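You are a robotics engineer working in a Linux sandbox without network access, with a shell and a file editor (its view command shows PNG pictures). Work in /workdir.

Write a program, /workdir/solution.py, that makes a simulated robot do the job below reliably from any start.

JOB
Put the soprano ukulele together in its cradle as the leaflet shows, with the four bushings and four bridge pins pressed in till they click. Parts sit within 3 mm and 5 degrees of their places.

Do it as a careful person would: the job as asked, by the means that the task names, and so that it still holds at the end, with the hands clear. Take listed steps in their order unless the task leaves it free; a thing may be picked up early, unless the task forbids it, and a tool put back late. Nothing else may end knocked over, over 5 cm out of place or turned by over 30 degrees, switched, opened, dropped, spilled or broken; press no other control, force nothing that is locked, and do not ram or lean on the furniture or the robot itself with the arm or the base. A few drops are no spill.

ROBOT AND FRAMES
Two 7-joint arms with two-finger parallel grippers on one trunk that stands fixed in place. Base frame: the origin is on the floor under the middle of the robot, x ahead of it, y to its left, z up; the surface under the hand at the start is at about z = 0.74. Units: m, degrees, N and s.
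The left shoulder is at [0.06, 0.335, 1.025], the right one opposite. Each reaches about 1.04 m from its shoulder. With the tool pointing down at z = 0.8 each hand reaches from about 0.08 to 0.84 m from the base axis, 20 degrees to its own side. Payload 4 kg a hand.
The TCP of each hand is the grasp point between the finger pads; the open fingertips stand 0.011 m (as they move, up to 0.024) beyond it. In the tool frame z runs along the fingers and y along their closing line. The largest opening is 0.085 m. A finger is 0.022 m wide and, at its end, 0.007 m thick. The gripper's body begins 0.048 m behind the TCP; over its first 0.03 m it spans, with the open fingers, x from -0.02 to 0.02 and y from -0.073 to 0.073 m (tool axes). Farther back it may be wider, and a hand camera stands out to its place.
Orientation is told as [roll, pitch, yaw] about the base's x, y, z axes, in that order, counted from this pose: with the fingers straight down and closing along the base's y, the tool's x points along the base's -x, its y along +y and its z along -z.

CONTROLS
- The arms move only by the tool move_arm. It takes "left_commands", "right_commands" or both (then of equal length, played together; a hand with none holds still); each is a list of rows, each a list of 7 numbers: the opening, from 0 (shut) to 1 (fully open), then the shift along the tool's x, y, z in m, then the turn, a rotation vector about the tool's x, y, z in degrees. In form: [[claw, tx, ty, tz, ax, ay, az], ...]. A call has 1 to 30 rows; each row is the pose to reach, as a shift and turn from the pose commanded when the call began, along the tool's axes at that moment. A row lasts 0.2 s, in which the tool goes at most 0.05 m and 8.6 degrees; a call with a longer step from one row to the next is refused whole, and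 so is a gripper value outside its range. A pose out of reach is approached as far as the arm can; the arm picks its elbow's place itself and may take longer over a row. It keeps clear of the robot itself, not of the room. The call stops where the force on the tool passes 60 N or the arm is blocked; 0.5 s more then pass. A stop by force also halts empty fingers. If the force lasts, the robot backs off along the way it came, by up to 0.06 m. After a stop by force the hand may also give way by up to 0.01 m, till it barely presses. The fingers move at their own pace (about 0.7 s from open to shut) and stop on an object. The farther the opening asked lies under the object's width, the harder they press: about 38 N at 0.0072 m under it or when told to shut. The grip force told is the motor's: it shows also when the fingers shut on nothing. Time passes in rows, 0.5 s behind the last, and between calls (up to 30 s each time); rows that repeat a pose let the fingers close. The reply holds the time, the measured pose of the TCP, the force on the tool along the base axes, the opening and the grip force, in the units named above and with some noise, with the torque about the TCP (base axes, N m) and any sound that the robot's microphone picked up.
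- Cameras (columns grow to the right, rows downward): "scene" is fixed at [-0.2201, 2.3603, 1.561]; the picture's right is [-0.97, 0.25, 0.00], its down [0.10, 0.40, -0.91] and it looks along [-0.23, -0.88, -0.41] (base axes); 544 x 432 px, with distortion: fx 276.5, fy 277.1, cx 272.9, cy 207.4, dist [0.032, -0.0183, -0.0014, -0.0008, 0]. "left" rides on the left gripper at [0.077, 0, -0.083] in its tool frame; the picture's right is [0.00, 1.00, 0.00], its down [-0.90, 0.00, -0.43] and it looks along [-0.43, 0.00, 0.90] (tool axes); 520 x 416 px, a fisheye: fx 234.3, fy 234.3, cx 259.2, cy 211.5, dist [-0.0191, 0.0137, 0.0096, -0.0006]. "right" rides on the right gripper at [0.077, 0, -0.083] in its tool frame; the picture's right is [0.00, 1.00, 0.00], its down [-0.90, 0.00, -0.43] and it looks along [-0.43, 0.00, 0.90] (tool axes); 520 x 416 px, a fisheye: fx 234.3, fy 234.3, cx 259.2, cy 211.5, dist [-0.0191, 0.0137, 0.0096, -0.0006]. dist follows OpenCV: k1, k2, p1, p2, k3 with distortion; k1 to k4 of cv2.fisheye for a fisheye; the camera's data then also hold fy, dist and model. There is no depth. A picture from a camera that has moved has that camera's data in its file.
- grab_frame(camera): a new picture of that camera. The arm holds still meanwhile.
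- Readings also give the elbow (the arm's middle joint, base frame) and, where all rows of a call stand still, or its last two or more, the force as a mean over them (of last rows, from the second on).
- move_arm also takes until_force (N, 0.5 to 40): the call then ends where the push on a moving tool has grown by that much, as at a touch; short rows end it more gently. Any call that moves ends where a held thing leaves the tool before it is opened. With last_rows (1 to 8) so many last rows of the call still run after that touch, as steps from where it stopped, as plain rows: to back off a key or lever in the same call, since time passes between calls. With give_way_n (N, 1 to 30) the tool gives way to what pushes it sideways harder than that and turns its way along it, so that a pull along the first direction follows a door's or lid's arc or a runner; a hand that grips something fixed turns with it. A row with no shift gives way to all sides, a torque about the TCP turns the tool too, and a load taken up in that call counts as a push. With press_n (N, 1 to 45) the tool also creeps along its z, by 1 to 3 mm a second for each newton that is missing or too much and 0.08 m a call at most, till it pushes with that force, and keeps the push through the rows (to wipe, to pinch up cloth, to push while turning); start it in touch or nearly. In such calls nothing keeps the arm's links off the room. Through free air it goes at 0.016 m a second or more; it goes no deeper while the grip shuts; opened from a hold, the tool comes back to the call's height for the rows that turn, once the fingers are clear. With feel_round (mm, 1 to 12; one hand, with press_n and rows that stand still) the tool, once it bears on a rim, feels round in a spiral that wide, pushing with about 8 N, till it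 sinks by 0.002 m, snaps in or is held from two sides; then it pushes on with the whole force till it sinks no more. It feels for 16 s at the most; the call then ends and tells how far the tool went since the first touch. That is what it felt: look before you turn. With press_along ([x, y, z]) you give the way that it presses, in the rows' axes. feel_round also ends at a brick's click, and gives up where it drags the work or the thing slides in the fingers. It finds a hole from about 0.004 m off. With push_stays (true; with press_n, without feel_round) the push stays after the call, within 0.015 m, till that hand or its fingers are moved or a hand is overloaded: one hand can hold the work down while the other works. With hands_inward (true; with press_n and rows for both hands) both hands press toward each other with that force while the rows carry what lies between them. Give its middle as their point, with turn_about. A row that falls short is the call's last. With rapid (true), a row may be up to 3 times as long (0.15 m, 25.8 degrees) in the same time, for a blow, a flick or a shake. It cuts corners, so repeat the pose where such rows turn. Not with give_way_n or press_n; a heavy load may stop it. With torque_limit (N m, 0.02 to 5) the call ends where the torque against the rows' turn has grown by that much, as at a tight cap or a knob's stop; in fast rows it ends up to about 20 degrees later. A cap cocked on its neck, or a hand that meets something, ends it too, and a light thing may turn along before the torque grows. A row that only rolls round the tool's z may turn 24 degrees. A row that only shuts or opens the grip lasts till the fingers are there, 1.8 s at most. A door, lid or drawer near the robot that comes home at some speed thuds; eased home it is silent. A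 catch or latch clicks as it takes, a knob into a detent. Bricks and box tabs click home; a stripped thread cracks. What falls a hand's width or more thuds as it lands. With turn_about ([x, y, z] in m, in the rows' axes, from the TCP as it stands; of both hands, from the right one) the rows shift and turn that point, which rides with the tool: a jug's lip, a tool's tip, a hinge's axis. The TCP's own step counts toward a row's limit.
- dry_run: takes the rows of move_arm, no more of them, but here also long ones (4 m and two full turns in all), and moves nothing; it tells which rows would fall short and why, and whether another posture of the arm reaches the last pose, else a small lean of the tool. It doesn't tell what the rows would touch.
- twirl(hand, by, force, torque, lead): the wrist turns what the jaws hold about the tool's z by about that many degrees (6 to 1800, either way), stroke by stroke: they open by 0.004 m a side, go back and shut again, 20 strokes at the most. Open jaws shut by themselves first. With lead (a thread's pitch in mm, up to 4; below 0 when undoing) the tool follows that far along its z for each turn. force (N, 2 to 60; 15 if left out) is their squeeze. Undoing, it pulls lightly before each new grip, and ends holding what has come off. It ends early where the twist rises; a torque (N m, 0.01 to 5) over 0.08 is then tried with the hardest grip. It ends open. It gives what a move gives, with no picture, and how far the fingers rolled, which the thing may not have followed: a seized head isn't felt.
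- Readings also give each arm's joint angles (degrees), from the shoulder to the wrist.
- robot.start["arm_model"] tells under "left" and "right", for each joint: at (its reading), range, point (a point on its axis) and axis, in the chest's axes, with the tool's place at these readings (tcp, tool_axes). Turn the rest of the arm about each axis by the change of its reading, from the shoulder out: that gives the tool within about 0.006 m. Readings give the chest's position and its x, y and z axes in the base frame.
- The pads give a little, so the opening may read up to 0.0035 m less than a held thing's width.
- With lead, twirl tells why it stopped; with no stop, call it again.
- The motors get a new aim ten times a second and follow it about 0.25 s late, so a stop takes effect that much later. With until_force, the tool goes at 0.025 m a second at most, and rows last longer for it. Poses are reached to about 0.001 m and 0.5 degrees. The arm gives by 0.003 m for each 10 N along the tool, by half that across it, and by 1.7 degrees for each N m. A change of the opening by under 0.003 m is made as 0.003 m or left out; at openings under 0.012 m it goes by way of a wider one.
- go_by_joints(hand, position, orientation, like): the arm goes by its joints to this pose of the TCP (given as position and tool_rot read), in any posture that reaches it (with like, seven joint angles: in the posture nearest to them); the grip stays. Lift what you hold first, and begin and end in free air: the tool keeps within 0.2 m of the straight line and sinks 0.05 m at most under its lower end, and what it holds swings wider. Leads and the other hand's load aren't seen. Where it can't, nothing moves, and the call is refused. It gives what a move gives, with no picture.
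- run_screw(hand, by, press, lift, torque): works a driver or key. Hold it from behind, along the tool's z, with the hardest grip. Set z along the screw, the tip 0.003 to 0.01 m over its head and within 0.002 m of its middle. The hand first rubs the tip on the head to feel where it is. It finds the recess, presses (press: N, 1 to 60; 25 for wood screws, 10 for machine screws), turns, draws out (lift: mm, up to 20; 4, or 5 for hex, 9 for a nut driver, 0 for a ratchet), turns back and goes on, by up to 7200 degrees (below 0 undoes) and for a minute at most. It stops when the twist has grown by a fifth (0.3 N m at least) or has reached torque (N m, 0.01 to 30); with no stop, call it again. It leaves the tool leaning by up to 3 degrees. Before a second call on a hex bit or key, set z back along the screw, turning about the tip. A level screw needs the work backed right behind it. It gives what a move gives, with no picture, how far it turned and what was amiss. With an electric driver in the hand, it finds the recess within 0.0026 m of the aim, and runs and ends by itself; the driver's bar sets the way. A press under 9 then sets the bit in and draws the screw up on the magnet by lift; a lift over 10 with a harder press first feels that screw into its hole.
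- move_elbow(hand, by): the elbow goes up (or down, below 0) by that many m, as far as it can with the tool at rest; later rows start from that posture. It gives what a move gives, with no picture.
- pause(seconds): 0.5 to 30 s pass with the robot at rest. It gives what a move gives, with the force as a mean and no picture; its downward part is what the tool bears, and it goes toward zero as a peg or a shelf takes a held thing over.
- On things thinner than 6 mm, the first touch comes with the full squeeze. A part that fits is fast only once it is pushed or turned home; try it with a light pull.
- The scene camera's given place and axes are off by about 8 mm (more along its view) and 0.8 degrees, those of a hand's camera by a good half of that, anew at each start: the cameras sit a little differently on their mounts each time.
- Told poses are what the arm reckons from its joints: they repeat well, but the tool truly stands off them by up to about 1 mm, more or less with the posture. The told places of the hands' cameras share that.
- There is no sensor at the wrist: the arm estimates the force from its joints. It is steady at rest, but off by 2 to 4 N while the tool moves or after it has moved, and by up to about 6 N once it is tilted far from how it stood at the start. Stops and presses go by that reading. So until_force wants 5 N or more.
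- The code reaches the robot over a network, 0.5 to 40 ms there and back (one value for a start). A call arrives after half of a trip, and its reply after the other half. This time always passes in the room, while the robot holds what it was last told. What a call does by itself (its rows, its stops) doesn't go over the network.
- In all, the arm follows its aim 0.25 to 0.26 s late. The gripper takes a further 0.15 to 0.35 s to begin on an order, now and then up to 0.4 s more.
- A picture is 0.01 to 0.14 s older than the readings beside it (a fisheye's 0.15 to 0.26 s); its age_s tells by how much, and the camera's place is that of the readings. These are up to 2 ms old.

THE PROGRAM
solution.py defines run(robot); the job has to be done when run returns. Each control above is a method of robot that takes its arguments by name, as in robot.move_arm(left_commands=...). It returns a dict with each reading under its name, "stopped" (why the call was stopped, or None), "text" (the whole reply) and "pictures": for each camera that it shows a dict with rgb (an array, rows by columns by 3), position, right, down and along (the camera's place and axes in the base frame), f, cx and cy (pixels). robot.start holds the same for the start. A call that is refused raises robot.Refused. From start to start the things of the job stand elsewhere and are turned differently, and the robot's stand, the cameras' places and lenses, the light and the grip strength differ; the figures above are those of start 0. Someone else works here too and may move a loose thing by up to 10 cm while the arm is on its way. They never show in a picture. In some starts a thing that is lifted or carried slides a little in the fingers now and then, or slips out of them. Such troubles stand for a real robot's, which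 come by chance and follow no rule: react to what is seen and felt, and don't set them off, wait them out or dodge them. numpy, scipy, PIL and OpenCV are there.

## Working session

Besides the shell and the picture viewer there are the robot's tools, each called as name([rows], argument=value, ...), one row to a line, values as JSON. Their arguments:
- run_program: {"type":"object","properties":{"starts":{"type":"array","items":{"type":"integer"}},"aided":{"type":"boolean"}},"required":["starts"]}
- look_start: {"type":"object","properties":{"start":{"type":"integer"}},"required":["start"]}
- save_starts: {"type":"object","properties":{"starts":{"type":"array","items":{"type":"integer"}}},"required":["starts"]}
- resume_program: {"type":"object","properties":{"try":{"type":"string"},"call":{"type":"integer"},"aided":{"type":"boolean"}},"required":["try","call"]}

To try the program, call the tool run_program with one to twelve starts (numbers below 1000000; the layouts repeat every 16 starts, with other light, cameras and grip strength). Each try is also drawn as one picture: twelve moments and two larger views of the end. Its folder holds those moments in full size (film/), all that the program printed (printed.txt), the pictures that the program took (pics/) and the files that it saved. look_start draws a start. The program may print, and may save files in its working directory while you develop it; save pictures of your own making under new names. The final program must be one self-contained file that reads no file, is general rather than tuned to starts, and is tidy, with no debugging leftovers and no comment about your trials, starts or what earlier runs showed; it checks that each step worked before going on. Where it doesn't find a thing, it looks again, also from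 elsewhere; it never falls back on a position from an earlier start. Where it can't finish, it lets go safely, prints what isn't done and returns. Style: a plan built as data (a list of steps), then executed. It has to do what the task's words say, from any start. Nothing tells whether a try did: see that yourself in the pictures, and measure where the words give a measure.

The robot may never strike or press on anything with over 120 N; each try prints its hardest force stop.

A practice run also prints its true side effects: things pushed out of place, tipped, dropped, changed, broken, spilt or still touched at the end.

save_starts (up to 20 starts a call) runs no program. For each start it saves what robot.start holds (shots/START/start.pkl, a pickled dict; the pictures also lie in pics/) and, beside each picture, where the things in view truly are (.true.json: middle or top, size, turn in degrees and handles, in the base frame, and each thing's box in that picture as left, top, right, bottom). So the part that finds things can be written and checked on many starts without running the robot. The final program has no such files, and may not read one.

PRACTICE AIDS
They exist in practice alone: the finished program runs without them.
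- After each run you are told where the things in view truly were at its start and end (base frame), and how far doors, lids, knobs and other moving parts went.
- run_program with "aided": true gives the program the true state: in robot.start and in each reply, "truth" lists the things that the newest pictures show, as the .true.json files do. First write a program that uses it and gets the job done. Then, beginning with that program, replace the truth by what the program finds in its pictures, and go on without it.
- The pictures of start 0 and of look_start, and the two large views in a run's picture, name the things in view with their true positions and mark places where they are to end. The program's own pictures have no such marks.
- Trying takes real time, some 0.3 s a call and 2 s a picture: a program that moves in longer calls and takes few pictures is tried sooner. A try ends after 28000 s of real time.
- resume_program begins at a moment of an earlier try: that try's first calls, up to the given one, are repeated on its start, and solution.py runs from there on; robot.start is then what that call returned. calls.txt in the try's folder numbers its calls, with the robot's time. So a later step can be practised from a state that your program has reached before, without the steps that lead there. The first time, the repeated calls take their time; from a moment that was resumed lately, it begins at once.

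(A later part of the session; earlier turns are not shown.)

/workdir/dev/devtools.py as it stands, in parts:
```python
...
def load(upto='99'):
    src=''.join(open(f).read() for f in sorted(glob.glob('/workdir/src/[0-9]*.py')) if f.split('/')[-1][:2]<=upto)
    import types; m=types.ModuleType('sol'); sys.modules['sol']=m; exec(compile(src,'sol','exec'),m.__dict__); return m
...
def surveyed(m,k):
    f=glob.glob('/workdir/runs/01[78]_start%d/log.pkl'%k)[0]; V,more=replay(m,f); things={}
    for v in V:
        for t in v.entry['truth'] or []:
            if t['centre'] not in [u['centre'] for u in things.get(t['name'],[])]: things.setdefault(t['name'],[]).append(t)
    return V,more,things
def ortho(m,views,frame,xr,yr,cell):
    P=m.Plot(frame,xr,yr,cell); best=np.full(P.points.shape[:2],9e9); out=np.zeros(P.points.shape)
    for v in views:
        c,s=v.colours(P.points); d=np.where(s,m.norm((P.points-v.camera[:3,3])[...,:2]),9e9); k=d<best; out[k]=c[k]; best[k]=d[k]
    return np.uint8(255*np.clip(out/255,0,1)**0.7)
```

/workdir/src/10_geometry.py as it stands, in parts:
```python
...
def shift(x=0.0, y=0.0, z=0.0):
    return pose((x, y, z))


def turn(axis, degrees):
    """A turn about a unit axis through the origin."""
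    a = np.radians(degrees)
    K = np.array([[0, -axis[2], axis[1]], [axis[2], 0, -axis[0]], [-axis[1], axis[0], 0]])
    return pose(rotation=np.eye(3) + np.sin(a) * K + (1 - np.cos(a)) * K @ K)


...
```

```bash
cd /workdir; cat src/40_hand.py src/50_bench.py; cat dev/build.sh dev/harness.py dev/devtools.py dev/t_search.py
```

```text
# ---------------------------------------------------------------- arms and hands

class Trouble(Exception):
    """A step did not work out."""


class Arm:
    """The joints of one arm, for choosing postures that are far from their limits."""

    EASY = np.array([-10, 55, -35, 70, 30, 65, 0])
    SCALE = np.array([120, 120, 50, 200, 80, 200, 500])
    LOW = np.array([-110, 0, -110, 24, -120, 22, -155])
    HIGH = np.array([90, 95, 60, 130, 120, 102, 155])

    def __init__(self, model, chest):
        self.at, self.range = np.array(model["at"]), np.array(model["range"])
        self.points = np.array(model["point"]) * 1000 + chest
        self.axes = unit(np.array(model["axis"]))
        self.tool = pose(np.array(model["tcp"]) * 1000 + chest,
                         Rotation.from_matrix(np.array(model["tool_axes"]).T).as_matrix())
        self.shoulder = self.points[1]
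        self.wrist = apply(inv(self.tool), self.points[5])
        self.hand_sense = np.sign(self.axes[6] @ self.tool[:3, 2])

    def forward(self, joints):
        T = np.eye(4)
        for point, axis, angle in zip(self.points, self.axes, joints - self.at):
            step = turn(axis, angle)
            step[:3, 3] = point - step[:3, :3] @ point
            T = T @ step
        return T @ self.tool

    def stretch(self, tool):
        """How far the wrist is from the shoulder."""
        return norm(apply(tool, self.wrist) - self.shoulder)

    def posture(self, tool, seeds=None):
        """The easiest joint angles for a pose of the tool, and how awkward they are."""
        def strain(joints):
            miss = as_six(inv(tool) @ self.forward(joints))
            beyond = np.maximum(self.LOW - joints, 0) + np.maximum(joints - self.HIGH, 0)
            return np.r_[miss[:3], 3 * miss[3:], (joints - self.EASY) / self.SCALE, beyond / 8]

        if seeds is None:
            seeds = [np.r_[self.EASY[:6], roll] for roll in (-120, 0, 120)]
        low, high = self.range[:, 0] + 3, self.range[:, 1] - 3
        best = min((optimize.least_squares(strain, np.clip(seed, low + 1, high - 1), bounds=(low, high),
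                                           ftol=1e-3, max_nfev=40) for seed in seeds), key=lambda r: r.cost)
        return best.x, 2 * best.cost


class Hand:
    """One arm with its gripper and camera."""

    def __init__(self, robot, side):
        self.robot, self.side = robot, side
        start = robot.start
        self.arm = Arm(start["arm_model"][side], np.array(start["chest position"]) * 1000)
        self.offset = np.zeros(3)       # from the arm's readings to the places told for its camera
        self.balance = np.ones(3)
        self.read(start)
        self.aim, self.opening = self.tool, min(self.gap, 85)
        self.first_view = View(start["pictures"][side], self)
        self.told_mount = inv(self.tool) @ self.first_view.told
        self.mount = self.told_mount

    def read(self, reply):
        rotation = Rotation.from_euler("xyz", reply[f"{self.side}_tool_rot"], degrees=True).as_matrix()
        self.tool = pose(np.array(reply[f"{self.side}_position"]) * 1000 + self.offset, rotation) @ DOWN
        self.gap = reply[f"{self.side}_finger_gap"] * 1000
        self.force = np.array(reply[f"{self.side}_ft_force"])
        self.joints = np.array(reply[f"{self.side}_joint angles"])
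        self.reply = reply
        return reply

    def look(self):
        view = View(self.robot.grab_frame(camera=self.side)["pictures"][self.side], self)
        self.tool = view.tool
        return view

    def learn_told_mount(self, readings, views):
        """Finds how the places told for the camera follow from the arm's readings."""
        terms = np.vstack([np.c_[T[:3, :3], np.eye(3)] for T in readings] + [0.05 * np.eye(6)[3:]])
        gaps = np.concatenate([view.told[:3, 3] - T[:3, 3] for T, view in zip(readings, views)] + [np.zeros(3)])
        answer = np.linalg.lstsq(terms, gaps, rcond=None)[0]
        turns = Rotation.from_matrix([(inv(T) @ view.told)[:3, :3] for T, view in zip(readings, views)])
        self.told_mount = self.mount = pose(answer[:3], turns.mean().as_matrix())
        self.offset, self.aim = self.offset + answer[3:], pose(answer[3:]) @ self.aim
        self.tool = views[-1].tool

    def play(self, path, **options):
        """Runs rows through some poses, and keeps track of the pose that the arm now aims at."""
        rows = [[self.opening / 85, *(as_six(inv(self.aim) @ T) * [0.001, 0.001, 0.001, 1, 1, 1]).tolist()]
                for T in path]
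        reply = self.read(self.robot.move_arm(**{f"{self.side}_commands": rows}, **options))
        self.aim = path[-1]
        if reply["stopped"] or "press_n" in options:
            self.aim = self.tool
        elif norm(self.force) < 6:
            off = as_six(inv(self.aim) @ self.tool)
            self.aim = self.aim @ nudge(off * (1.0 if norm(off[:3]) > 0.9 or norm(off[3:]) > 1 else 0.4))
        return reply

    def move(self, target, opening=None, pace=35.0, swing=7.0, settle=1, unwind=0.0, **options):
        """Goes straight to a pose, at so many millimetres and degrees a row.

        unwind is a whole turn of the wrist, either way, that is added to the shortest roll.
        """
        if opening is not None:
            self.opening = opening
        start = self.aim
        way = inv(start) @ target
        roll = roll_of(way)
        tilt = as_six(way @ turn(Z, -roll))
        roll += unwind
        count = int(np.ceil(max(norm(tilt[:3]) / pace, np.hypot(norm(tilt[3:]), roll) / swing, 1e-3)))
        path = [start @ nudge(tilt * k / count) @ turn(Z, roll * k / count) for k in range(1, count + 1)]
        path += [target] * settle
        for first in range(0, len(path), 30):
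            rows = path[first:first + 30]
            reply = self.play(rows, **options)
            miss = gap_between(self.tool, rows[-1])
            if reply["stopped"] or miss[0] > 12 or miss[1] > 1.5:
                break
        return reply

    def swing_to(self, target, opening=None, **options):
        """Goes straight to a pose, rolling the way round that the last joint allows."""
        roll = roll_of(inv(self.tool) @ target)
        unwind = 0.0
        if abs(self.joints[6] + self.arm.hand_sense * roll) > 110 or abs(roll) > 90:
            wanted = self.arm.hand_sense * (self.arm.posture(target)[0][6] - self.joints[6])
            unwind = 360.0 * round((wanted - roll) / 360)
        return self.move(target, opening, unwind=unwind, **options)

    def travel(self, target, height, opening=None):
        """Goes up to a height, over to a pose and down to it."""
        top = max(height, target[2, 3])
        if self.tool[2, 3] < height - 3:
            self.move(self.in_reach(at_height(self.aim, height), 719), settle=0)
        self.swing_to(self.in_reach(at_height(target, top), 719), opening, settle=0)
        self.move(target, pace=20)
        if gap_between(self.tool, target)[0] > 5 or gap_between(self.tool, target)[1] > 3:
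            raise Trouble(f"the {self.side} hand did not get where it was sent")

    def jump(self, target, joints=None):
        """Goes by its joints to a pose, in an easy posture."""
        if joints is None:
            joints = self.arm.posture(target)[0]
        angles = Rotation.from_matrix((target @ DOWN)[:3, :3]).as_euler("xyz", degrees=True)
        self.read(self.robot.go_by_joints(hand=self.side, orientation=angles.tolist(), like=joints.tolist(),
                                          position=((target[:3, 3] - self.offset) / 1000).tolist()))
        self.aim = self.tool

    def fingers(self, opening):
        self.opening = opening
        return self.play([self.aim] * 2)

    def rest(self, seconds=0.5):
        return self.read(self.robot.pause(seconds=seconds))

    def in_reach(self, tool, stretch=700):
        """The pose, drawn level toward the shoulder as far as needed."""
        while self.arm.stretch(tool) > stretch:
            tool = pose(5 * unit((self.arm.shoulder - apply(tool, self.arm.wrist)) * (1, 1, 0))) @ tool
        return tool

    def leaning(self, tool, pivot, stretch=716, pitching=6):
        """The pose, leaned about a point of the tool as far as needed to reach it, mostly by pitching."""
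        def leaned(angles):
            return tool @ pose(pivot) @ nudge(np.r_[0, 0, 0, angles, 0]) @ inv(pose(pivot))

        angles = np.zeros(2)
        while self.arm.stretch(leaned(angles)) > stretch and norm(angles) < 40:
            slope = np.array([self.arm.stretch(leaned(angles + d)) - self.arm.stretch(leaned(angles))
                              for d in 0.1 * np.eye(2)])
            angles -= 0.25 * unit(slope * (1, pitching))
        return leaned(angles)


# ---------------------------------------------------------------- the bench and the cameras

CLEAR = 55.0                    # an empty hand passes over everything with its TCP this high
SPRUCE = np.array([163, 134, 84])


def above(frame, x, y, z, yaw=0.0):
    """The tool pointing down at a point of a frame; at yaw 0 its camera is on the -x side."""
    return frame @ shift(x, y, z) @ turn(Z, yaw) @ DOWN


class Bench:
    """The two hands and what they know of the work."""

    def __init__(self, robot):
        self.hands = {side: Hand(robot, side) for side in ("left", "right")}
        self.body = None

    def height(self, z):
        return self.body[2, 3] + z

    def park(self, hand):
        side = 1 if hand.side == "left" else -1
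        spot = shift(400, side * 480, self.height(200)) @ turn(Z, side * 45) @ DOWN
        if gap_between(hand.tool, spot)[0] > 20:
            hand.travel(spot, self.height(120))

    def take_hand(self, side):
        """One hand, with the other out of its way."""
        for other in self.hands.values():
            if other.side != side:
                self.park(other)
        return self.hands[side]

    def find_body(self):
        top = 740 - TABLE
        score, body = max((spot_body(hand.first_view, top) for hand in self.hands.values()), key=lambda f: f[0])
        for hand in self.hands.values():
            if score < 0.6:
                hand.move(shift(550, 150 * np.sign(hand.tool[1, 3]), 1080) @ DOWN)
                score, body = spot_body(hand.look(), top)
        if score < 0.6:
            raise Trouble("the body is not in sight")
        self.body = body

    def tune_camera(self, side):
        """Learns how a camera sits on its hand and how it renders colours, from views of the body."""
        hand = self.take_hand(side)
        sign = 1 if side == "left" else -1
        readings, views = [], []
        for x, y, z, yaw, lean in ((50, 0, 90, 0, 0), (0, 50, 70, 90, 0), (0, 20, 110, 90, 20), (-40, 0, 70, 180, 0)):
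            spot = above(self.body, x, sign * (y + 40), z, sign * yaw) @ turn(Y, lean)
            hand.travel(hand.in_reach(spot), self.height(CLEAR), 85)
            hand.rest()
            readings.append(hand.tool)
            views.append(hand.look())
        hand.learn_told_mount(readings, views)

        colours, seen = views[0].colours(Plot(self.body, (-45, 45), (40, 100), 3).points)
        hand.balance = hand.balance * SPRUCE / np.median(colours[seen], 0)
        fingers = [(view, finger_shape(view.gap), lambda x: inv(hand.mount @ nudge(x)) @ DOWN) for view in views]
        x, _ = refine(fingers, [4, 4, 2, 0, 0, 0], (16, 12, 8, 5, 3))
        hand.mount = hand.mount @ nudge(x)

        body = spot_body(views[0], self.height(0), self.body)[1]
        marks = [(view, BODY, lambda x, tool=view.tool: inv(tool @ hand.mount @ nudge(x)) @ body @ nudge(x[6:]))
                 for view in views]
        x, counts = refine(marks + fingers, [5, 5, 5, 0.6, 0.6, 0.6, 5, 5, 3, 0, 0, 3], (10, 8, 6, 4, 3, 2, 2))
        seen, fitting = np.sum(counts, 0)
        if fitting < 0.6 * seen:
            raise Trouble(f"the {side} camera's views of the body do not agree")
        hand.mount, self.body = hand.mount @ nudge(x), body @ nudge(x[6:])
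#!/bin/bash
# usage: build.sh upto extra...
cd /workdir; up=$1; shift
files=$(ls src/[0-9]*.py | awk -v u=$up '{n=substr($0,5,2); if (n<=u) print}')
cat $files "$@" > solution.py; python3 -m py_compile solution.py && wc -l solution.py


# ---- dev harness
import pickle as _pk, time as _tm
np.set_printoptions(precision=2, suppress=True, linewidth=170)
LOG = []
def extra(r):
    return [l for l in r['text'].split('\n') if not l.startswith(('left_', 'right_', 'chest', 't:')) and 'joints allow' not in l]
_look = Hand.look
def _logged_look(self, *a, **k):
    g = self.robot.grab_frame(camera=self.side)
    view = View(g['pictures'][self.side], self)
    self.tool = view.tool
    view.entry = dict(side=self.side, pic=g['pictures'][self.side], gap=self.gap, truth=g.get('truth'), mount=self.mount, told_mount=self.told_mount, balance=self.balance, t=self.reply.get('t'), n=len(LOG))
    LOG.append(view.entry)
    return view
Hand.look = _logged_look
def dump(**more):
    _pk.dump((LOG, more), open('log.pkl', 'wb'))
def truth(reply, name):
    return [(t['centre'], t['yaw'], t['tilt']) for t in reply.get('truth') or [] if name in t['name']]
def say(h, tag):
    r = h.reply
    print('%-10s t%.1f' % (tag, r['t']), h.tool[:3, 3], 'F', h.force, 'gap %.1f' % h.gap, 'grip', r[h.side + '_grip_force'], r['stopped'] or '', extra(r) or '')
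class _Counting:
    """wraps the robot: counts calls"""
    def __init__(s, robot): s._r = robot; s.n = 0; s.start = robot.start; s.Refused = robot.Refused
    def __getattr__(s, k):
        f = getattr(s._r, k)
        def g(*a, **kw):
            r = f(*a, **kw); s.n += 1; return r
        return g
def save_state(b, name):
    robots = {k: (h.robot, h.reply, h.first_view) for k, h in b.hands.items()}
    for h in b.hands.values(): h.robot = h.reply = h.first_view = None
    d = dict(b.__dict__); d['hands'] = {k: {**h.__dict__, 'arm': h.arm.__dict__} for k, h in b.hands.items()}
    _pk.dump(d, open(name + '.pkl', 'wb'))
    for k, h in b.hands.items(): h.robot, h.reply, h.first_view = robots[k]
    print('STATE', name, 'call', getattr(robots['left'][0], 'n', '?'))
def load_state(robot, path, cls=None):
    cls = cls or Bench
    d = _pk.load(open(path, 'rb')); b = cls.__new__(cls); b.__dict__.update(d); b.hands = {}
    r = robot.pause(seconds=0.5)
    for k, hd in d['hands'].items():
        h = Hand.__new__(Hand); h.__dict__.update(hd); h.arm = Arm.__new__(Arm); h.arm.__dict__.update(hd['arm']); h.robot = robot; h.read(r); h.aim = hd.get('aim', h.tool); b.hands[k] = h
    return b
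def rel(A, B): return as_six(inv(A) @ B)
def aim(hand, eye, target, up=Z, rise=15):
    """tool pose whose camera is at eye, target `rise` deg above the optical axis; image-down roughly along `up`"""
    a = unit(np.array(target, float) - eye); r = unit(np.cross(up, a)); d = np.cross(a, r)
    C = pose(eye, np.c_[r, d, a]) @ turn(X, -rise)
    return C @ inv(hand.mount)
import sys, glob, pickle, numpy as np, cv2
sys.path.insert(0,'/workdir/dev')
from mont import mont
np.set_printoptions(precision=2,suppress=True,linewidth=170)
def load(upto='99'):
    src=''.join(open(f).read() for f in sorted(glob.glob('/workdir/src/[0-9]*.py')) if f.split('/')[-1][:2]<=upto)
    import types; m=types.ModuleType('sol'); sys.modules['sol']=m; exec(compile(src,'sol','exec'),m.__dict__); return m
def overlay(m,view,items,sc=3,pad=12,box=None,gamma=0.7,size=None):
    pts=[]
    for shape,T in items:
        place=m.inv(view.camera)@T
        for e in shape.edges(m.inv(place)[:3,3]):
            if len(e.points)==0: continue
            L=m.apply(place,e.points); pts.append(view.lens(L)[view.sees(L)])
    px=np.vstack(pts) if pts else np.zeros((0,2))
    if box is None and len(px)==0: box=(0,0,519,415)
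    if box is None: lo=np.maximum(px.min(0)-pad,0).astype(int); hi=np.minimum(px.max(0)+pad,[519,415]).astype(int)
    else: lo,hi=np.array(box[:2]),np.array(box[2:])
    if size: sc=size/max(hi-lo)
    im=cv2.resize((255*(view.rgb[lo[1]:hi[1],lo[0]:hi[0]]/255.)**gamma).astype(np.uint8),None,fx=sc,fy=sc,interpolation=cv2.INTER_CUBIC)
    for q in ((px-lo+0.5)*sc-0.5): cv2.circle(im,(int(round(q[0]*16)),int(round(q[1]*16))),9,(0,255,255),-1,cv2.LINE_AA,4)
    return im
class FakeHand:
    def __init__(s,m,cal=None):
        s.told_mount=m.pose((76.8,0,-83),np.array([[0,1,0],[-0.90259,0,-0.43051],[-0.43051,0,0.90259]]).T)
        s.mount=s.told_mount@m.nudge(np.r_[cal[:3]*1000,np.degrees(cal[3:])]) if cal is not None else s.told_mount
        s.gap=85.; s.balance=np.ones(3)
def survey(m):
    S=pickle.load(open('/workdir/runs/004_start3/survey.pkl','rb')); p,c,dp=pickle.load(open('/workdir/dev/geo3.pkl','rb'))
    H={k:FakeHand(m,c[k]) for k in c}; D={}
    for s in S:
        H[s['side']].gap=s['gap']*1000; v=m.View(s['pic'],H[s['side']]); D[s['name']]=v
        if s['name'] in dp: v.told=m.pose(dp[s['name']][:3])@v.told@m.nudge(np.r_[0,0,0,np.degrees(dp[s['name']][3:]/1000)])
    return D
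def shapefit(m,views,make,par,free,reaches=(4,3,2,2,2),verbose=True,sig=3):
    """make(par)->(shape,T); shape parameters by re-matching: point motion from solids' corners is approximated by nearest outline"""
    par=dict(par)
    for reach in reaches:
        shape,T=make(par); rows=[]; rs=[]; ws=[]
        alts=[make({**par,k:par[k]+0.05}) for k in free]
        for v in views:
            place=m.inv(v.camera)@T
            P,q,n,w=m.match_edges(v,shape,place,reach)
            if len(P)==0: continue
            px=v.lens(m.apply(place,P)); r=((px-q)*n).sum(1); J=[]
            for sh,T2 in alts:
                pl=m.inv(v.camera)@T2; E=sh.edges(m.inv(pl)[:3,3])
                P2=v.lens(m.apply(pl,np.vstack([e.points for e in E])))
                k=np.linalg.norm(px[:,None]-P2[None],axis=2).argmin(1); d=((P2[k]-px)*n).sum(1)
                J.append(np.where(abs(d)<0.4,d,0)/0.05)
            rows.append(np.array(J).T); rs.append(r); ws.append(w)
        J=np.vstack(rows); r=np.concatenate(rs); w0=np.concatenate(ws); st=np.zeros(len(free))
        for wd in (0.8,0.5,0.3,0.25):
            w=3*w0/(1+((r+J@st)/(wd*reach))**2)**2; H=J.T@(w[:,None]*J)+np.eye(len(free))/sig**2
            st=-np.linalg.solve(H,J.T@(w*r))
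        for k,s in zip(free,st): par[k]+=s
    sg=np.sqrt(np.diag(np.linalg.inv(H)))
    if verbose: print(' '.join('%s=%.2f(%.2f)'%(k,par[k],s) for k,s in zip(free,sg)),'n',len(r),'score %.2f'%((w0*(abs(r)<0.8)).sum()/len(r)))
    return par
class FakeRobot:
    def __init__(s,k): s.start=pickle.load(open('/workdir/shots/%d/start.pkl'%k,'rb'))
def start_truth(k):
    import json; out={}
    for c in ('scene','left','right'):
        for t in json.load(open('/workdir/shots/%d/pics/000_%s.true.json'%(k,c)))['things']:
            if t['centre'] not in [u['centre'] for u in out.get(t['name'],[])]: out.setdefault(t['name'],[]).append(t)
    return out
def true_body(m,k):
    b=np.array(start_truth(k)['soprano ukulele body'][0]['centre'])*1000
    return m.shift(b[0],b[1]-44.4,b[2]+24.2)
def replay(m,run):
    LOG,more=pickle.load(open(glob.glob('/workdir/runs/%s*/log.pkl'%run)[0] if isinstance(run,str) and '/' not in run else run,'rb')); V=[]
    for e in LOG:
        h=FakeHand(m); h.gap=e['gap']; h.mount=e['mount']; h.told_mount=e['told_mount']; h.balance=e['balance']; h.side=e['side']
        v=m.View(e['pic'],h); v.entry=e; V.append(v)
    return V,more
def surveyed(m,k):
    f=glob.glob('/workdir/runs/01[78]_start%d/log.pkl'%k)[0]; V,more=replay(m,f); things={}
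    for v in V:
        for t in v.entry['truth'] or []:
            if t['centre'] not in [u['centre'] for u in things.get(t['name'],[])]: things.setdefault(t['name'],[]).append(t)
    return V,more,things
def ortho(m,views,frame,xr,yr,cell):
    P=m.Plot(frame,xr,yr,cell); best=np.full(P.points.shape[:2],9e9); out=np.zeros(P.points.shape)
    for v in views:
        c,s=v.colours(P.points); d=np.where(s,m.norm((P.points-v.camera[:3,3])[...,:2]),9e9); k=d<best; out[k]=c[k]; best[k]=d[k]
    return np.uint8(255*np.clip(out/255,0,1)**0.7)
import sys,time; sys.path.insert(0,'dev')
from devtools import *
m=load(); names={'neck':'ukulele neck','fretboard':'fretboard','nut':'bone nut','bushing':'tuner bushing','bridge':'bridge','saddle':'bone saddle','pin':'bridge pin'}
for k in map(int,sys.argv[1].split(',')):
    V,more,things=surveyed(m,k); B=more['body']; S=[v for v in V if v.entry.get('survey')]; parts=[]; out=[]; t=time.time()
    for kind,n in ((m.NECKS,1),(m.FRETBOARDS,1),(m.BRIDGES,1),(m.SADDLES,1),(m.NUTS,1),(m.BUSHINGS,4),(m.PINS,4)):
        F,sc=m.recognise(S,kind,n,m.Relief(B,list(parts))); parts+=F; o=[]
        for p,s in zip(F,sc):
            c=p.middle; d=min(m.norm(np.array(u['centre'])*1000-c) for u in things[names[kind.name]])
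            o.append('%.2f'%s+('' if d<3 else '(%.0f)'%d if d<20 else '(!'+','.join('%.0f'%x for x in (c-B[:3,3]))+')'))
        out.append(kind.name[:3]+' '+' '.join(o)+('' if len(F)==n else ' MISSING')+(' [%s]'%' '.join('%.2f'%s for s in sc[n:]) if sc[n:] else ''))
    print(k,'%.0fs'%(time.time()-t),' | '.join(out),flush=True)
```

```bash
cd /workdir; for f in e7 e8 e9 e10 e11 e12 e13; do echo "## $f"; cat dev/$f.py; done; cat dev/mont.py
```

```text
## e7
def run(robot):
    R = Hand(robot, 'right')
    R.move(shift(600, -200, 900) @ turn(Z, -90) @ DOWN); R.rest(2)
    R.jump(shift(600, -200, 880) @ turn(Z, -90) @ DOWN); cmd = shift(600, -200, 880) @ turn(Z, -90) @ DOWN
    print('jump', (R.tool - cmd)[:3, 3], rel(cmd, R.tool)[3:])
    def go(d, n=1, **o):
        nonlocal cmd
        T = shift(*d) @ cmd; w = rel(cmd, T)
        R.play([nudge(w * k / n) for k in range(1, n + 1)], **o); cmd = T; a = (R.tool - cmd)[:3, 3]
        R.rest(0.5); b_ = (R.tool - cmd)[:3, 3]; R.rest(2); print(d, a, b_, (R.tool - cmd)[:3, 3], rel(cmd, R.tool)[3:], R.force, R.joints)
    for k in range(5): go((0, 0, -2))
    for k in range(3): go((0, 0, -13), 6, until_force=10)
    for d in (0.3, 0.3, 0.3, -0.3, -0.3, -0.3, -1, 1): go((0, d, 0))
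    for d in (0.3, 0.3, -0.3, -0.3, -1, 1): go((d, 0, 0))
    go((0, 0, 30), 3); go((0, 0, -30), 3); go((50, 0, 0), 3); go((0, 0, -5)); go((0, 50, 0), 3); go((0, 0, -5)); go((0, 0, -5)); go((0, 0, 0))
## e8
def grip_pose(hand, part, point, yaw, width, **lean):
    tip = fingertip(width); x, y, z = point
    upright = above(part, x, y, z + tip, yaw)
    T = hand.leaning(upright, Z * tip, **lean)
    corners = apply(inv(part) @ T, [(sx * 11, sy * width / 2, tip) for sx in (-1, 1) for sy in (-1, 1)]).reshape(2, 2, 3)
    low = corners[..., 2].min(0).mean()
    print('lean', rel(upright, T)[3:], 'pad lows', corners[..., 2].min(0) + z - low)
    return pose(part[:3, 2] * (z - low)) @ T

def run(robot):
    robot = _Counting(robot); robot.n = 110
    b = load_state(robot, '/workdir/runs/009_start14/neck.pkl'); R, L = b.hands['right'], b.hands['left']
    try:
        L.move(shift(z=100) @ L.tool); L = b.take_hand('left')
        neck = b.body @ shift(0, -73, 0); views = []
        for y in (-20, -110):
            L.travel(L.leaning(above(neck, 0, y, 40, 90), Z * 40), b.height(CLEAR)); L.rest(); views.append(L.look())
        g = fit(views, BODY, b.body, [1, 1, .5, 0, 0, .3]); print('body', rel(b.body, g.pose), g.score)
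        f = fit(views, NECK, neck, [1, 1, .5, .2, 0, .3]); print('neck', rel(b.body, f.pose), f.score); neck = f.pose
        f = fit(views, DOWELS, neck, [1, 1, 0, 0, 0, .3], NEAR); print('dowels', rel(b.body, f.pose), f.score)
        part = b.body @ shift(152, -45.7, -40); views = []
        grip = grip_pose(L, part, (0, 110, -4.3), 90, 39.4, pitching=25)
        L.travel(L.in_reach(shift(0, 50, 40) @ grip, 719), b.height(CLEAR), 56); L.rest(); views.append(L.look())
        L.move(L.in_reach(shift(z=20) @ grip, 719)); L.rest(); views.append(L.look())
        f = fit(views, FRETBOARD, part, [2, 2, 1, .3, .3, 1], pivot=(0, 105, 0)); print('fret', rel(part, f.pose), f.score); part = f.pose
        grip = grip_pose(L, part, (0, 110, -4.3), 90, 39.4, pitching=25)
        L.move(grip, pace=5, until_force=10); say(L, 'at'); L.look(); L.fingers(0); say(L, 'shut'); held = inv(L.tool) @ part
        L.move(shift(z=12) @ L.aim, pace=4); L.rest(); say(L, 'lift')
        f = fit([L.look()], FRETBOARD, L.tool @ held, [2, 2, 2, 2, 4, 2], pivot=(0, 110, -2)); print('held', rel(L.tool @ held, f.pose), f.score, truth(L.reply, 'fret'))
        goal = neck @ shift(0, -171.6, 5)
        L.move(shift(-30, 0, 55) @ L.aim, pace=12)
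        L.move(shift(z=22) @ goal @ inv(held), pace=15); L.move(shift(z=9) @ goal @ inv(held), pace=5); L.rest(); say(L, 'hover')
        v = L.look(); f = fit([v], FRETBOARD, L.tool @ held, [2, 2, 1, 2, 2, 2], pivot=(0, 110, -2)); print('held', rel(L.tool @ held, f.pose), f.score, truth(L.reply, 'fret'))
        held = inv(L.tool) @ f.pose
        g = fit([v], NECK, neck, [1, 1, .3, 0, 0, .1], NEAR, pivot=(0, -220, 0)); print('neck', rel(neck, g.pose), g.score)
        b.held, b.neck = held, neck; save_state(b, 'fh')
        for z in (7, 4, 2, 0, -2):
            L.move(shift(z=z) @ goal @ inv(held), pace=1.5, until_force=8); say(L, 'z%d' % z); print('    ', rel(goal, L.tool @ held))
        L.look(); L.fingers(52); L.move(shift(z=30) @ L.aim); L.rest(); v = L.look()
        f = fit([v], FRETBOARD, goal, [2, 2, 2, 2, 2, 2], pivot=(0, 110, -2)); print('placed', rel(goal, f.pose), f.score, truth(L.reply, 'fret'))
        L.fingers(0)
        L.travel(L.leaning(above(goal, 0, 112, 24.3 + 8, 90), Z * 24), b.height(40)); 
        L.move(shift(z=-20) @ L.aim, pace=2, until_force=20); say(L, 'press'); print(apply(inv(goal) @ L.tool, Z * 24.3))
        L.move(shift(z=40) @ L.aim, 60); L.rest(); v = L.look()
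        f = fit([v], FRETBOARD, goal, [2, 2, 2, 2, 2, 2], pivot=(0, 110, -2)); print('placed', rel(goal, f.pose), f.score, truth(L.reply, 'fret'), truth(L.reply, 'neck'))
        save_state(b, 'fret')
    finally:
        dump(body=b.body)
## e9
def grip_pose(hand, part, point, yaw, width, **lean):
    tip = fingertip(width); x, y, z = point
    upright = above(part, x, y, z + tip, yaw)
    T = hand.leaning(upright, Z * tip, **lean)
    corners = apply(inv(part) @ T, [(sx * 11, sy * width / 2, tip) for sx in (-1, 1) for sy in (-1, 1)]).reshape(2, 2, 3)
    low = corners[..., 2].min(0).mean()
    print('lean', rel(upright, T)[3:], 'pad lows', corners[..., 2].min(0) + z - low)
    return pose(part[:3, 2] * (z - low)) @ T
HEAD = Shape([NECK_SOLIDS[4], NECK_SOLIDS[3]] + NECK_KEYS, spacing=1.5)
def press(b, R, spot, yaw, force, depth=15):
    R.move(above(spot, 0, 0, 24.3 + 8, yaw), 0, settle=4)
    R.move(shift(z=-8 - depth) @ R.aim, pace=1.5, until_force=force); say(R, 'press'); print('    tip', apply(inv(spot) @ R.tool, Z * 24.3))
    R.move(shift(z=30) @ R.aim)
def run(robot):
    robot = _Counting(robot); robot.n = 160
    b = load_state(robot, '/workdir/runs/011_start14/fret.pkl'); R, L = b.hands['right'], b.hands['left']
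    try:
        R = b.take_hand('right'); neck = b.neck; views = []
        for x in (70, 0):
            R.travel(above(neck, x, -210, 45, 0), b.height(CLEAR), 85); R.rest(); views.append(R.look())
        f = fit(views, HEAD, neck, [1, 1, .5, 0, 0, .2], pivot=(0, -220, 0)); print('head', rel(neck, f.pose), f.score); neck = f.pose
        part = b.body @ shift(142, -425.6, -36.3); views = []
        grip = grip_pose(R, part, (0, 0, -4), 0, 5)
        R.travel(R.in_reach(shift(0, 30, 30) @ grip, 719), b.height(CLEAR), 24); R.rest(); views.append(R.look())
        R.move(R.in_reach(shift(z=14) @ grip, 719)); R.rest(); views.append(R.look())
        f = fit(views, NUT, part, [2, 2, .5, 0, 0, 2]); print('nut', rel(part, f.pose), f.score); part = f.pose
        grip = grip_pose(R, part, (0, 0, -4), 0, 5)
        R.move(grip, pace=5, until_force=10); say(R, 'at'); R.look(); R.fingers(0); say(R, 'shut'); held = inv(R.tool) @ part
        R.move(shift(z=12) @ R.aim, pace=4); R.rest(); say(R, 'lift')
        f = fit([R.look()], NUT, R.tool @ held, [2, 1, .5, 1, 2, 1]); print('held', rel(R.tool @ held, f.pose), f.score, truth(R.reply, 'nut'))
        goal = neck @ shift(0, -174.7, 7)
        R.move(shift(-20, 0, 60) @ R.aim, pace=12)
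        R.move(shift(z=26) @ goal @ inv(held), pace=15); R.move(shift(z=12) @ goal @ inv(held), pace=5); R.rest(); say(R, 'hover')
        v = R.look(); f = fit([v], NUT, R.tool @ held, [2, 1, .5, 1, 2, 1]); print('held', rel(R.tool @ held, f.pose), f.score, truth(R.reply, 'nut'))
        for z in (8, 5, 3, 2, 0):
            R.move(shift(z=z) @ goal @ inv(held), pace=1.5, until_force=8); say(R, 'z%d' % z); print('    ', rel(goal, R.tool @ held))
        R.look(); R.fingers(14); R.move(shift(z=20) @ R.aim, 40); R.rest(); v = R.look(); print(truth(R.reply, 'nut'))
        press(b, R, goal, 0, 20); print(truth(R.reply, 'nut'))
        b.neck = neck; save_state(b, 'nut')
        for k, (x, y) in enumerate([(-53, -390.6), (-23, -435.6)]):
            part = b.body @ shift(x, y, -40.1); views = []
            grip = grip_pose(R, part, (0, 0, -4.5), 0, 11)
            R.travel(shift(70, 0, 10) @ grip, b.height(CLEAR), 26); R.rest(); views.append(R.look())
            R.move(shift(z=12) @ grip); R.rest(); views.append(R.look())
            f = fit(views, BUSHING, part, [2, 2, .5, 0, 0, 0]); print('bush', rel(part, f.pose), f.score); part = f.pose
            grip = grip_pose(R, part, (0, 0, -4.5), 0, 11)
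            R.move(grip, pace=5, until_force=10); say(R, 'at'); R.look(); R.fingers(0); say(R, 'shut'); held = inv(R.tool) @ part
            R.move(shift(z=15) @ R.aim, pace=4); R.rest(); say(R, 'lift')
            f = fit([R.look()], BUSHING, R.tool @ held, [2, 1, .3, 1, 2, 0]); print('held', rel(R.tool @ held, f.pose), f.score)
            goal = neck @ shift(*POSTS[k], 3.85)
            R.move(shift(z=65) @ R.aim, pace=12)
            R.move(shift(z=28) @ goal @ inv(held), pace=15); R.move(shift(z=18) @ goal @ inv(held), pace=5); R.rest(); say(R, 'hover')
            v = R.look(); f = fit([v], BUSHING, R.tool @ held, [2, 1, .3, 1, 2, 0]); print('held', rel(R.tool @ held, f.pose), f.score)
            f = fit([v], HEAD, neck, [1, 1, .3, 0, 0, .1], pivot=(0, -220, 0)); print('head', rel(neck, f.pose), f.score)
            for z, F in ((13, 8), (8, 8), (3, 8), (0, 8), (-5, 20), (-8, 30)):
                R.move(shift(z=z) @ goal @ inv(held), pace=1.5, until_force=F); say(R, 'z%d' % z); print('    ', rel(goal, R.tool @ held), [t for t in truth(R.reply, 'bushing') if t[0][2] > .78])
            R.look(); R.fingers(20); R.move(shift(z=25) @ R.aim); R.rest(); v = R.look()
            f = fit([v], BUSHING, goal, [.3, .3, 3, 0, 0, 0]); print('placed', rel(goal, f.pose), f.score)
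        save_state(b, 'bush')
    finally:
        dump(body=b.body)
## e10
HEAD = Shape([NECK_SOLIDS[4], NECK_SOLIDS[3]] + NECK_KEYS, spacing=1.5)
def run(robot):
    robot = _Counting(robot); robot.n = 264
    b = load_state(robot, '/workdir/runs/012_start14/bush.pkl'); R, L = b.hands['right'], b.hands['left']
    try:
        neck = b.neck
        def views():
            V = []
            for x, y, yaw in ((70, -210, 0), (20, -210, 0), (0, -280, -90)):
                R.travel(above(neck, x, y, 40, yaw), b.height(CLEAR), 85); R.rest(); V.append(R.look())
            f = fit(V, HEAD, neck, [1, 1, .5, 0, 0, .2], pivot=(0, -220, 0)); print('head', rel(neck, f.pose), f.score)
            print(truth(R.reply, 'bushing'), truth(R.reply, 'nut'), truth(R.reply, 'fret'))
            return f.pose
        neck = views()
        for k in range(2):
            goal = neck @ shift(*POSTS[k], 3.85); tip = fingertip(7)
            R.travel(above(goal, 0, 0, tip + 12), b.height(50), 7); R.rest(); say(R, 'over')
            for z in range(2, -14, -2):
                R.move(above(goal, 0, 0, tip + z), pace=1, settle=2); say(R, 'z%d' % z); print('     tip', apply(inv(goal) @ R.tool, Z * tip))
                if R.force[2] > 38: break
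            R.move(above(goal, 0, 0, tip + 20)); say(R, 'up'); print([k for k in R.reply if k not in robot.start])
        views()
    finally:
        dump(body=b.body, neck=neck)
## e11
def grip_pose(hand, part, point, yaw, width, **lean):
    tip = fingertip(width); x, y, z = point
    upright = above(part, x, y, z + tip, yaw)
    T = hand.leaning(upright, Z * tip, **lean)
    corners = apply(inv(part) @ T, [(sx * 11, sy * width / 2, tip) for sx in (-1, 1) for sy in (-1, 1)]).reshape(2, 2, 3)
    low = corners[..., 2].min(0).mean()
    return pose(part[:3, 2] * (z - low)) @ T
def press(b, R, spot, yaw, force, depth=15):
    R.move(above(spot, 0, 0, 24.3 + 8, yaw), 0, settle=4)
    R.move(shift(z=-8 - depth) @ R.aim, pace=1.0, until_force=force); say(R, 'press'); print('    tip', apply(inv(spot) @ R.tool, Z * 24.3))
    R.move(shift(z=30) @ R.aim)
def run(robot):
    robot = _Counting(robot); robot.n = 264
    b = load_state(robot, '/workdir/runs/012_start14/bush.pkl'); R, L = b.hands['right'], b.hands['left']
    try:
        L = b.take_hand('left'); views = []
        for x in (70, 0):
            L.travel(above(b.body, x, 80, 45, 0), b.height(CLEAR), 85); L.rest(); views.append(L.look())
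        f = fit(views, BODY, b.body, [1, 1, .5, 0, 0, .3]); print('body', rel(b.body, f.pose), f.score); body = f.pose
        for name, shape, rest, depth, width, goal, zs in (('bridge', BRIDGE, (137, 239.4, -39.1), -6.5, 25.7, shift(0, 107, 8), (11, 8, 5, 2, 0, -2)), ('saddle', SADDLE, (-23, 199.4, -37.3), -4, 3, shift(0, 107 - 6.95, 12.5), (9, 6, 4, 2, 0, -2))):
            part = b.body @ shift(*rest); views = []
            grip = grip_pose(L, part, (0, 0, depth), 0, width)
            L.travel(L.in_reach(shift(60, 0, 30) @ grip, 719), b.height(CLEAR), width + 16); L.rest(); views.append(L.look())
            L.move(L.in_reach(shift(z=14) @ grip, 719)); L.rest(); views.append(L.look())
            f = fit(views, shape, part, [2, 2, .5, 0, 0, 2]); print(name, rel(part, f.pose), f.score); part = f.pose
            grip = grip_pose(L, part, (0, 0, depth), 0, width)
            L.move(grip, pace=5, until_force=10); say(L, 'at'); L.look(); L.fingers(0); say(L, 'shut'); held = inv(L.tool) @ part
            L.move(shift(z=14) @ L.aim, pace=4); L.rest(); say(L, 'lift')
            f = fit([L.look()], shape, L.tool @ held, [2, 1, .5, 1, 2, 1]); print('held', rel(L.tool @ held, f.pose), f.score, truth(L.reply, name))
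            goal = body @ goal
            L.move(shift(0, 0, 55) @ L.aim, pace=12)
            L.move(shift(z=20) @ goal @ inv(held), pace=15); L.move(shift(z=12) @ goal @ inv(held), pace=5); L.rest(); say(L, 'hover')
            v = L.look(); f = fit([v], shape, L.tool @ held, [2, 1, .5, 1, 2, 1]); print('held', rel(L.tool @ held, f.pose), f.score, truth(L.reply, name))
            held = inv(L.tool) @ f.pose
            for z in zs:
                L.move(shift(z=z) @ goal @ inv(held), pace=1.5, until_force=8); say(L, 'z%d' % z); print('    ', rel(goal, L.tool @ held))
            L.look(); L.fingers(width + 10); L.move(shift(z=20) @ L.aim, 50); L.rest(); v = L.look(); print(truth(L.reply, name))
            press(b, L, goal, 0, 20); print(truth(L.reply, name)); views = []
            for x in (70, 0):
                L.travel(above(b.body, x, 80, 45, 0), b.height(CLEAR), 85); L.rest(); views.append(L.look())
            f = fit(views, BODY, body, [1, 1, .5, 0, 0, .3]); print('body', rel(b.body, f.pose), f.score); body = f.pose
            f = fit(views, BRIDGE, body @ shift(0, 107, 8), [1, 1, 1, 0, 0, 1]); print('bridge', rel(body, f.pose), f.score); b.bridge = f.pose
        f = fit(views, SADDLE, goal, [1, 1, 3, 0, 0, 1]); print('saddle', rel(b.bridge, f.pose), f.score)
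        save_state(b, 'saddle')
    finally:
        dump(body=b.body)
## e12
def run(robot):
    robot = _Counting(robot); robot.n = 361
    b = load_state(robot, '/workdir/runs/014_start14/saddle.pkl'); R, L = b.hands['right'], b.hands['left']
    try:
        bridge = b.bridge
        for n, (x, y) in enumerate([(627, 448), (696, 426)]):
            views = []
            for dx, dy in ((70, 0), (10, 30)):
                L.travel(shift(x + dx, y + dy, 800) @ DOWN, b.height(CLEAR), 40); L.rest(); views.append(L.look())
            best = max((fit(views, PIN, shift(x, y, 743.5) @ turn(Z, a) @ shift(x=-8.7) @ turn(Y, -83), [2, 2, 2, 8, 0.5, 0], (6, 4, 3, 2, 2), pivot=(0, 0, -9)) for a in range(0, 360, 20)), key=lambda f: f.score)
            pin = best.pose; a = heading(-pin[:3, 2]); print('pin', pin[:3, 3], a, best.score)
            tip = fingertip(7)
            grip = above(pose(pin[:3, 3]) @ turn(Z, a), -7, 0, tip - 3.0)
            L.travel(shift(z=12) @ grip, b.height(20), 20); L.rest(); views.append(L.look())
            f = fit(views, PIN, pin, [1, 1, 1, 3, 0.5, 0], NEAR, pivot=(0, 0, -9)); pin = f.pose; a = heading(-pin[:3, 2]); print('pin', pin[:3, 3], a, f.score)
            grip = above(pose(pin[:3, 3]) @ turn(Z, a), -7, 0, tip - 3.0)
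            L.move(grip, pace=3, until_force=8); say(L, 'at'); L.look(); L.fingers(0); say(L, 'shut'); held = inv(L.tool) @ pin
            L.move(shift(z=10) @ L.aim, pace=4); L.rest(); say(L, 'lift')
            f = fit([L.look()], PIN, L.tool @ held, [.3, .7, .7, 5, 2, 0], (4, 3, 2, 2)); print('held', rel(L.tool @ held, f.pose), f.score, truth(L.reply, 'pin'))
            held = inv(L.tool) @ f.pose; print('held six', held[:3, 3], held[:3, 2])
            goal = bridge @ shift(STRINGS[3 - n], 5, 4.9)
            # tool z toward -y, pin vertical
            for spin in (0, 90, 180, 270):
                T = goal @ turn(Z, spin) @ inv(held)
                if T[1, 2] < -0.9: break
            goal = goal @ turn(Z, spin + 20); T = goal @ inv(held); print('insert', T[:3, 2], T[:3, 0], L.arm.posture(T))
            mid = above(b.body, 0, 200, 70, 110)
            L.move(at_height(L.aim, b.height(70))); L.swing_to(mid); say(L, 'mid'); print(L.joints)
            L.move(shift(0, 20, 45) @ T); L.move(shift(z=20) @ T, pace=10); L.rest(); say(L, 'hover'); print(L.joints)
            v = L.look()
            f = fit([v], PIN, L.tool @ held, [.3, .7, .7, 5, 2, 0], (4, 3, 2, 2)); print('held', rel(L.tool @ held, f.pose), f.score, truth(L.reply, 'pin'))
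            g = fit([v], BRIDGE, bridge, [1, 1, .3, 0, 0, .1], NEAR); print('bridge', rel(bridge, g.pose), g.score)
            for z in (17, 14, 11, 8):
                L.move(shift(z=z) @ T, pace=1.5, until_force=6); say(L, 'z%d' % z); print('    ', rel(goal, L.tool @ held))
            L.look(); L.fingers(16); L.look(); L.move(shift(0, 20, 40) @ L.aim); print(truth(L.reply, 'pin'))
            L.move(mid)
        for n in range(2):
            goal = bridge @ shift(STRINGS[3 - n], 5, 4.9 + 3.7); tip = 24.3
            L.travel(above(goal, 0, 0, tip + 14, 90), b.height(50), 0); L.rest(); say(L, 'over')
            for z in range(4, -14, -2):
                L.move(above(goal, 0, 0, tip + z, 90), pace=1, settle=2); say(L, 'z%d' % z); print('     tip', apply(inv(goal) @ L.tool, Z * tip))
                if L.force[2] > 30: break
            L.move(above(goal, 0, 0, tip + 20, 90)); L.look(); print(truth(L.reply, 'pin'))
        L.move(above(bridge, 0, 40, 50, 90), 60); L.rest(); L.look(); print(truth(L.reply, 'pin'))
    finally:
        dump(body=b.body)
## e13
def run(robot):
    robot = _Counting(robot)
    b = Bench(robot); bodies = {}
    try:
        b.find_body()
        for side, sign, ys in (("right", -1, (-140, -400)), ("left", 1, (110, 330))):
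            b.tune_camera(side); h = b.hands[side]; bodies[side] = b.body
            print(side, as_six(inv(h.told_mount) @ h.mount), h.balance, b.body[:3, 3], heading(b.body[:, 0]))
            for x, y, yaw in ((50, ys[0], 180), (50, ys[1], 180), (-40, ys[1], 0), (-40, ys[0], 0)):
                T = h.in_reach(above(b.body, x, y, 110, sign * yaw))
                h.travel(T, b.height(110), 85); h.rest(); v = h.look(); v.entry['survey'] = True
                print(side, rel(b.body, T)[:3], h.joints)
    finally:
        dump(body=b.body, bodies=bodies)
import sys, pickle, numpy as np, cv2
def mont(ims, cols, path, scale=1.0, labels=None):
    ims=[cv2.resize(np.ascontiguousarray(i),None,fx=scale,fy=scale,interpolation=cv2.INTER_CUBIC) if scale!=1 else np.ascontiguousarray(i).copy() for i in ims]
    h=max(i.shape[0] for i in ims); w=max(i.shape[1] for i in ims)
    rows=(len(ims)+cols-1)//cols
    W=np.zeros((rows*h,cols*w,3),np.uint8)
    for k,i in enumerate(ims):
        if i.ndim==2: i=np.dstack([i]*3)
        if labels: cv2.putText(i,str(labels[k]),(3,14),cv2.FONT_HERSHEY_SIMPLEX,0.5,(255,255,0),1)
        W[(k//cols)*h:(k//cols)*h+i.shape[0],(k%cols)*w:(k%cols)*w+i.shape[1]]=i
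    cv2.imwrite(path,W[:,:,::-1])
```

```bash
cd /workdir; cat > dev/t_ortho.py <<'E'
import sys; sys.path.insert(0,'dev')
from devtools import *
m=load(); ims=[]
for k in map(int,sys.argv[1].split(',')):
    V,more,things=surveyed(m,k); B=more['body']; S=[v for v in V if v.entry.get('survey')]
    im=ortho(m,S,B@m.shift(z=-45)@m.turn(m.Z,90),(-560,460),(-260,220),0.7)
    ims.append(im[::-1])
cv2.imwrite('v/a.png',np.vstack(ims)[...,::-1])
E
python3 dev/t_ortho.py 14,5
```

```text
(no output)
```

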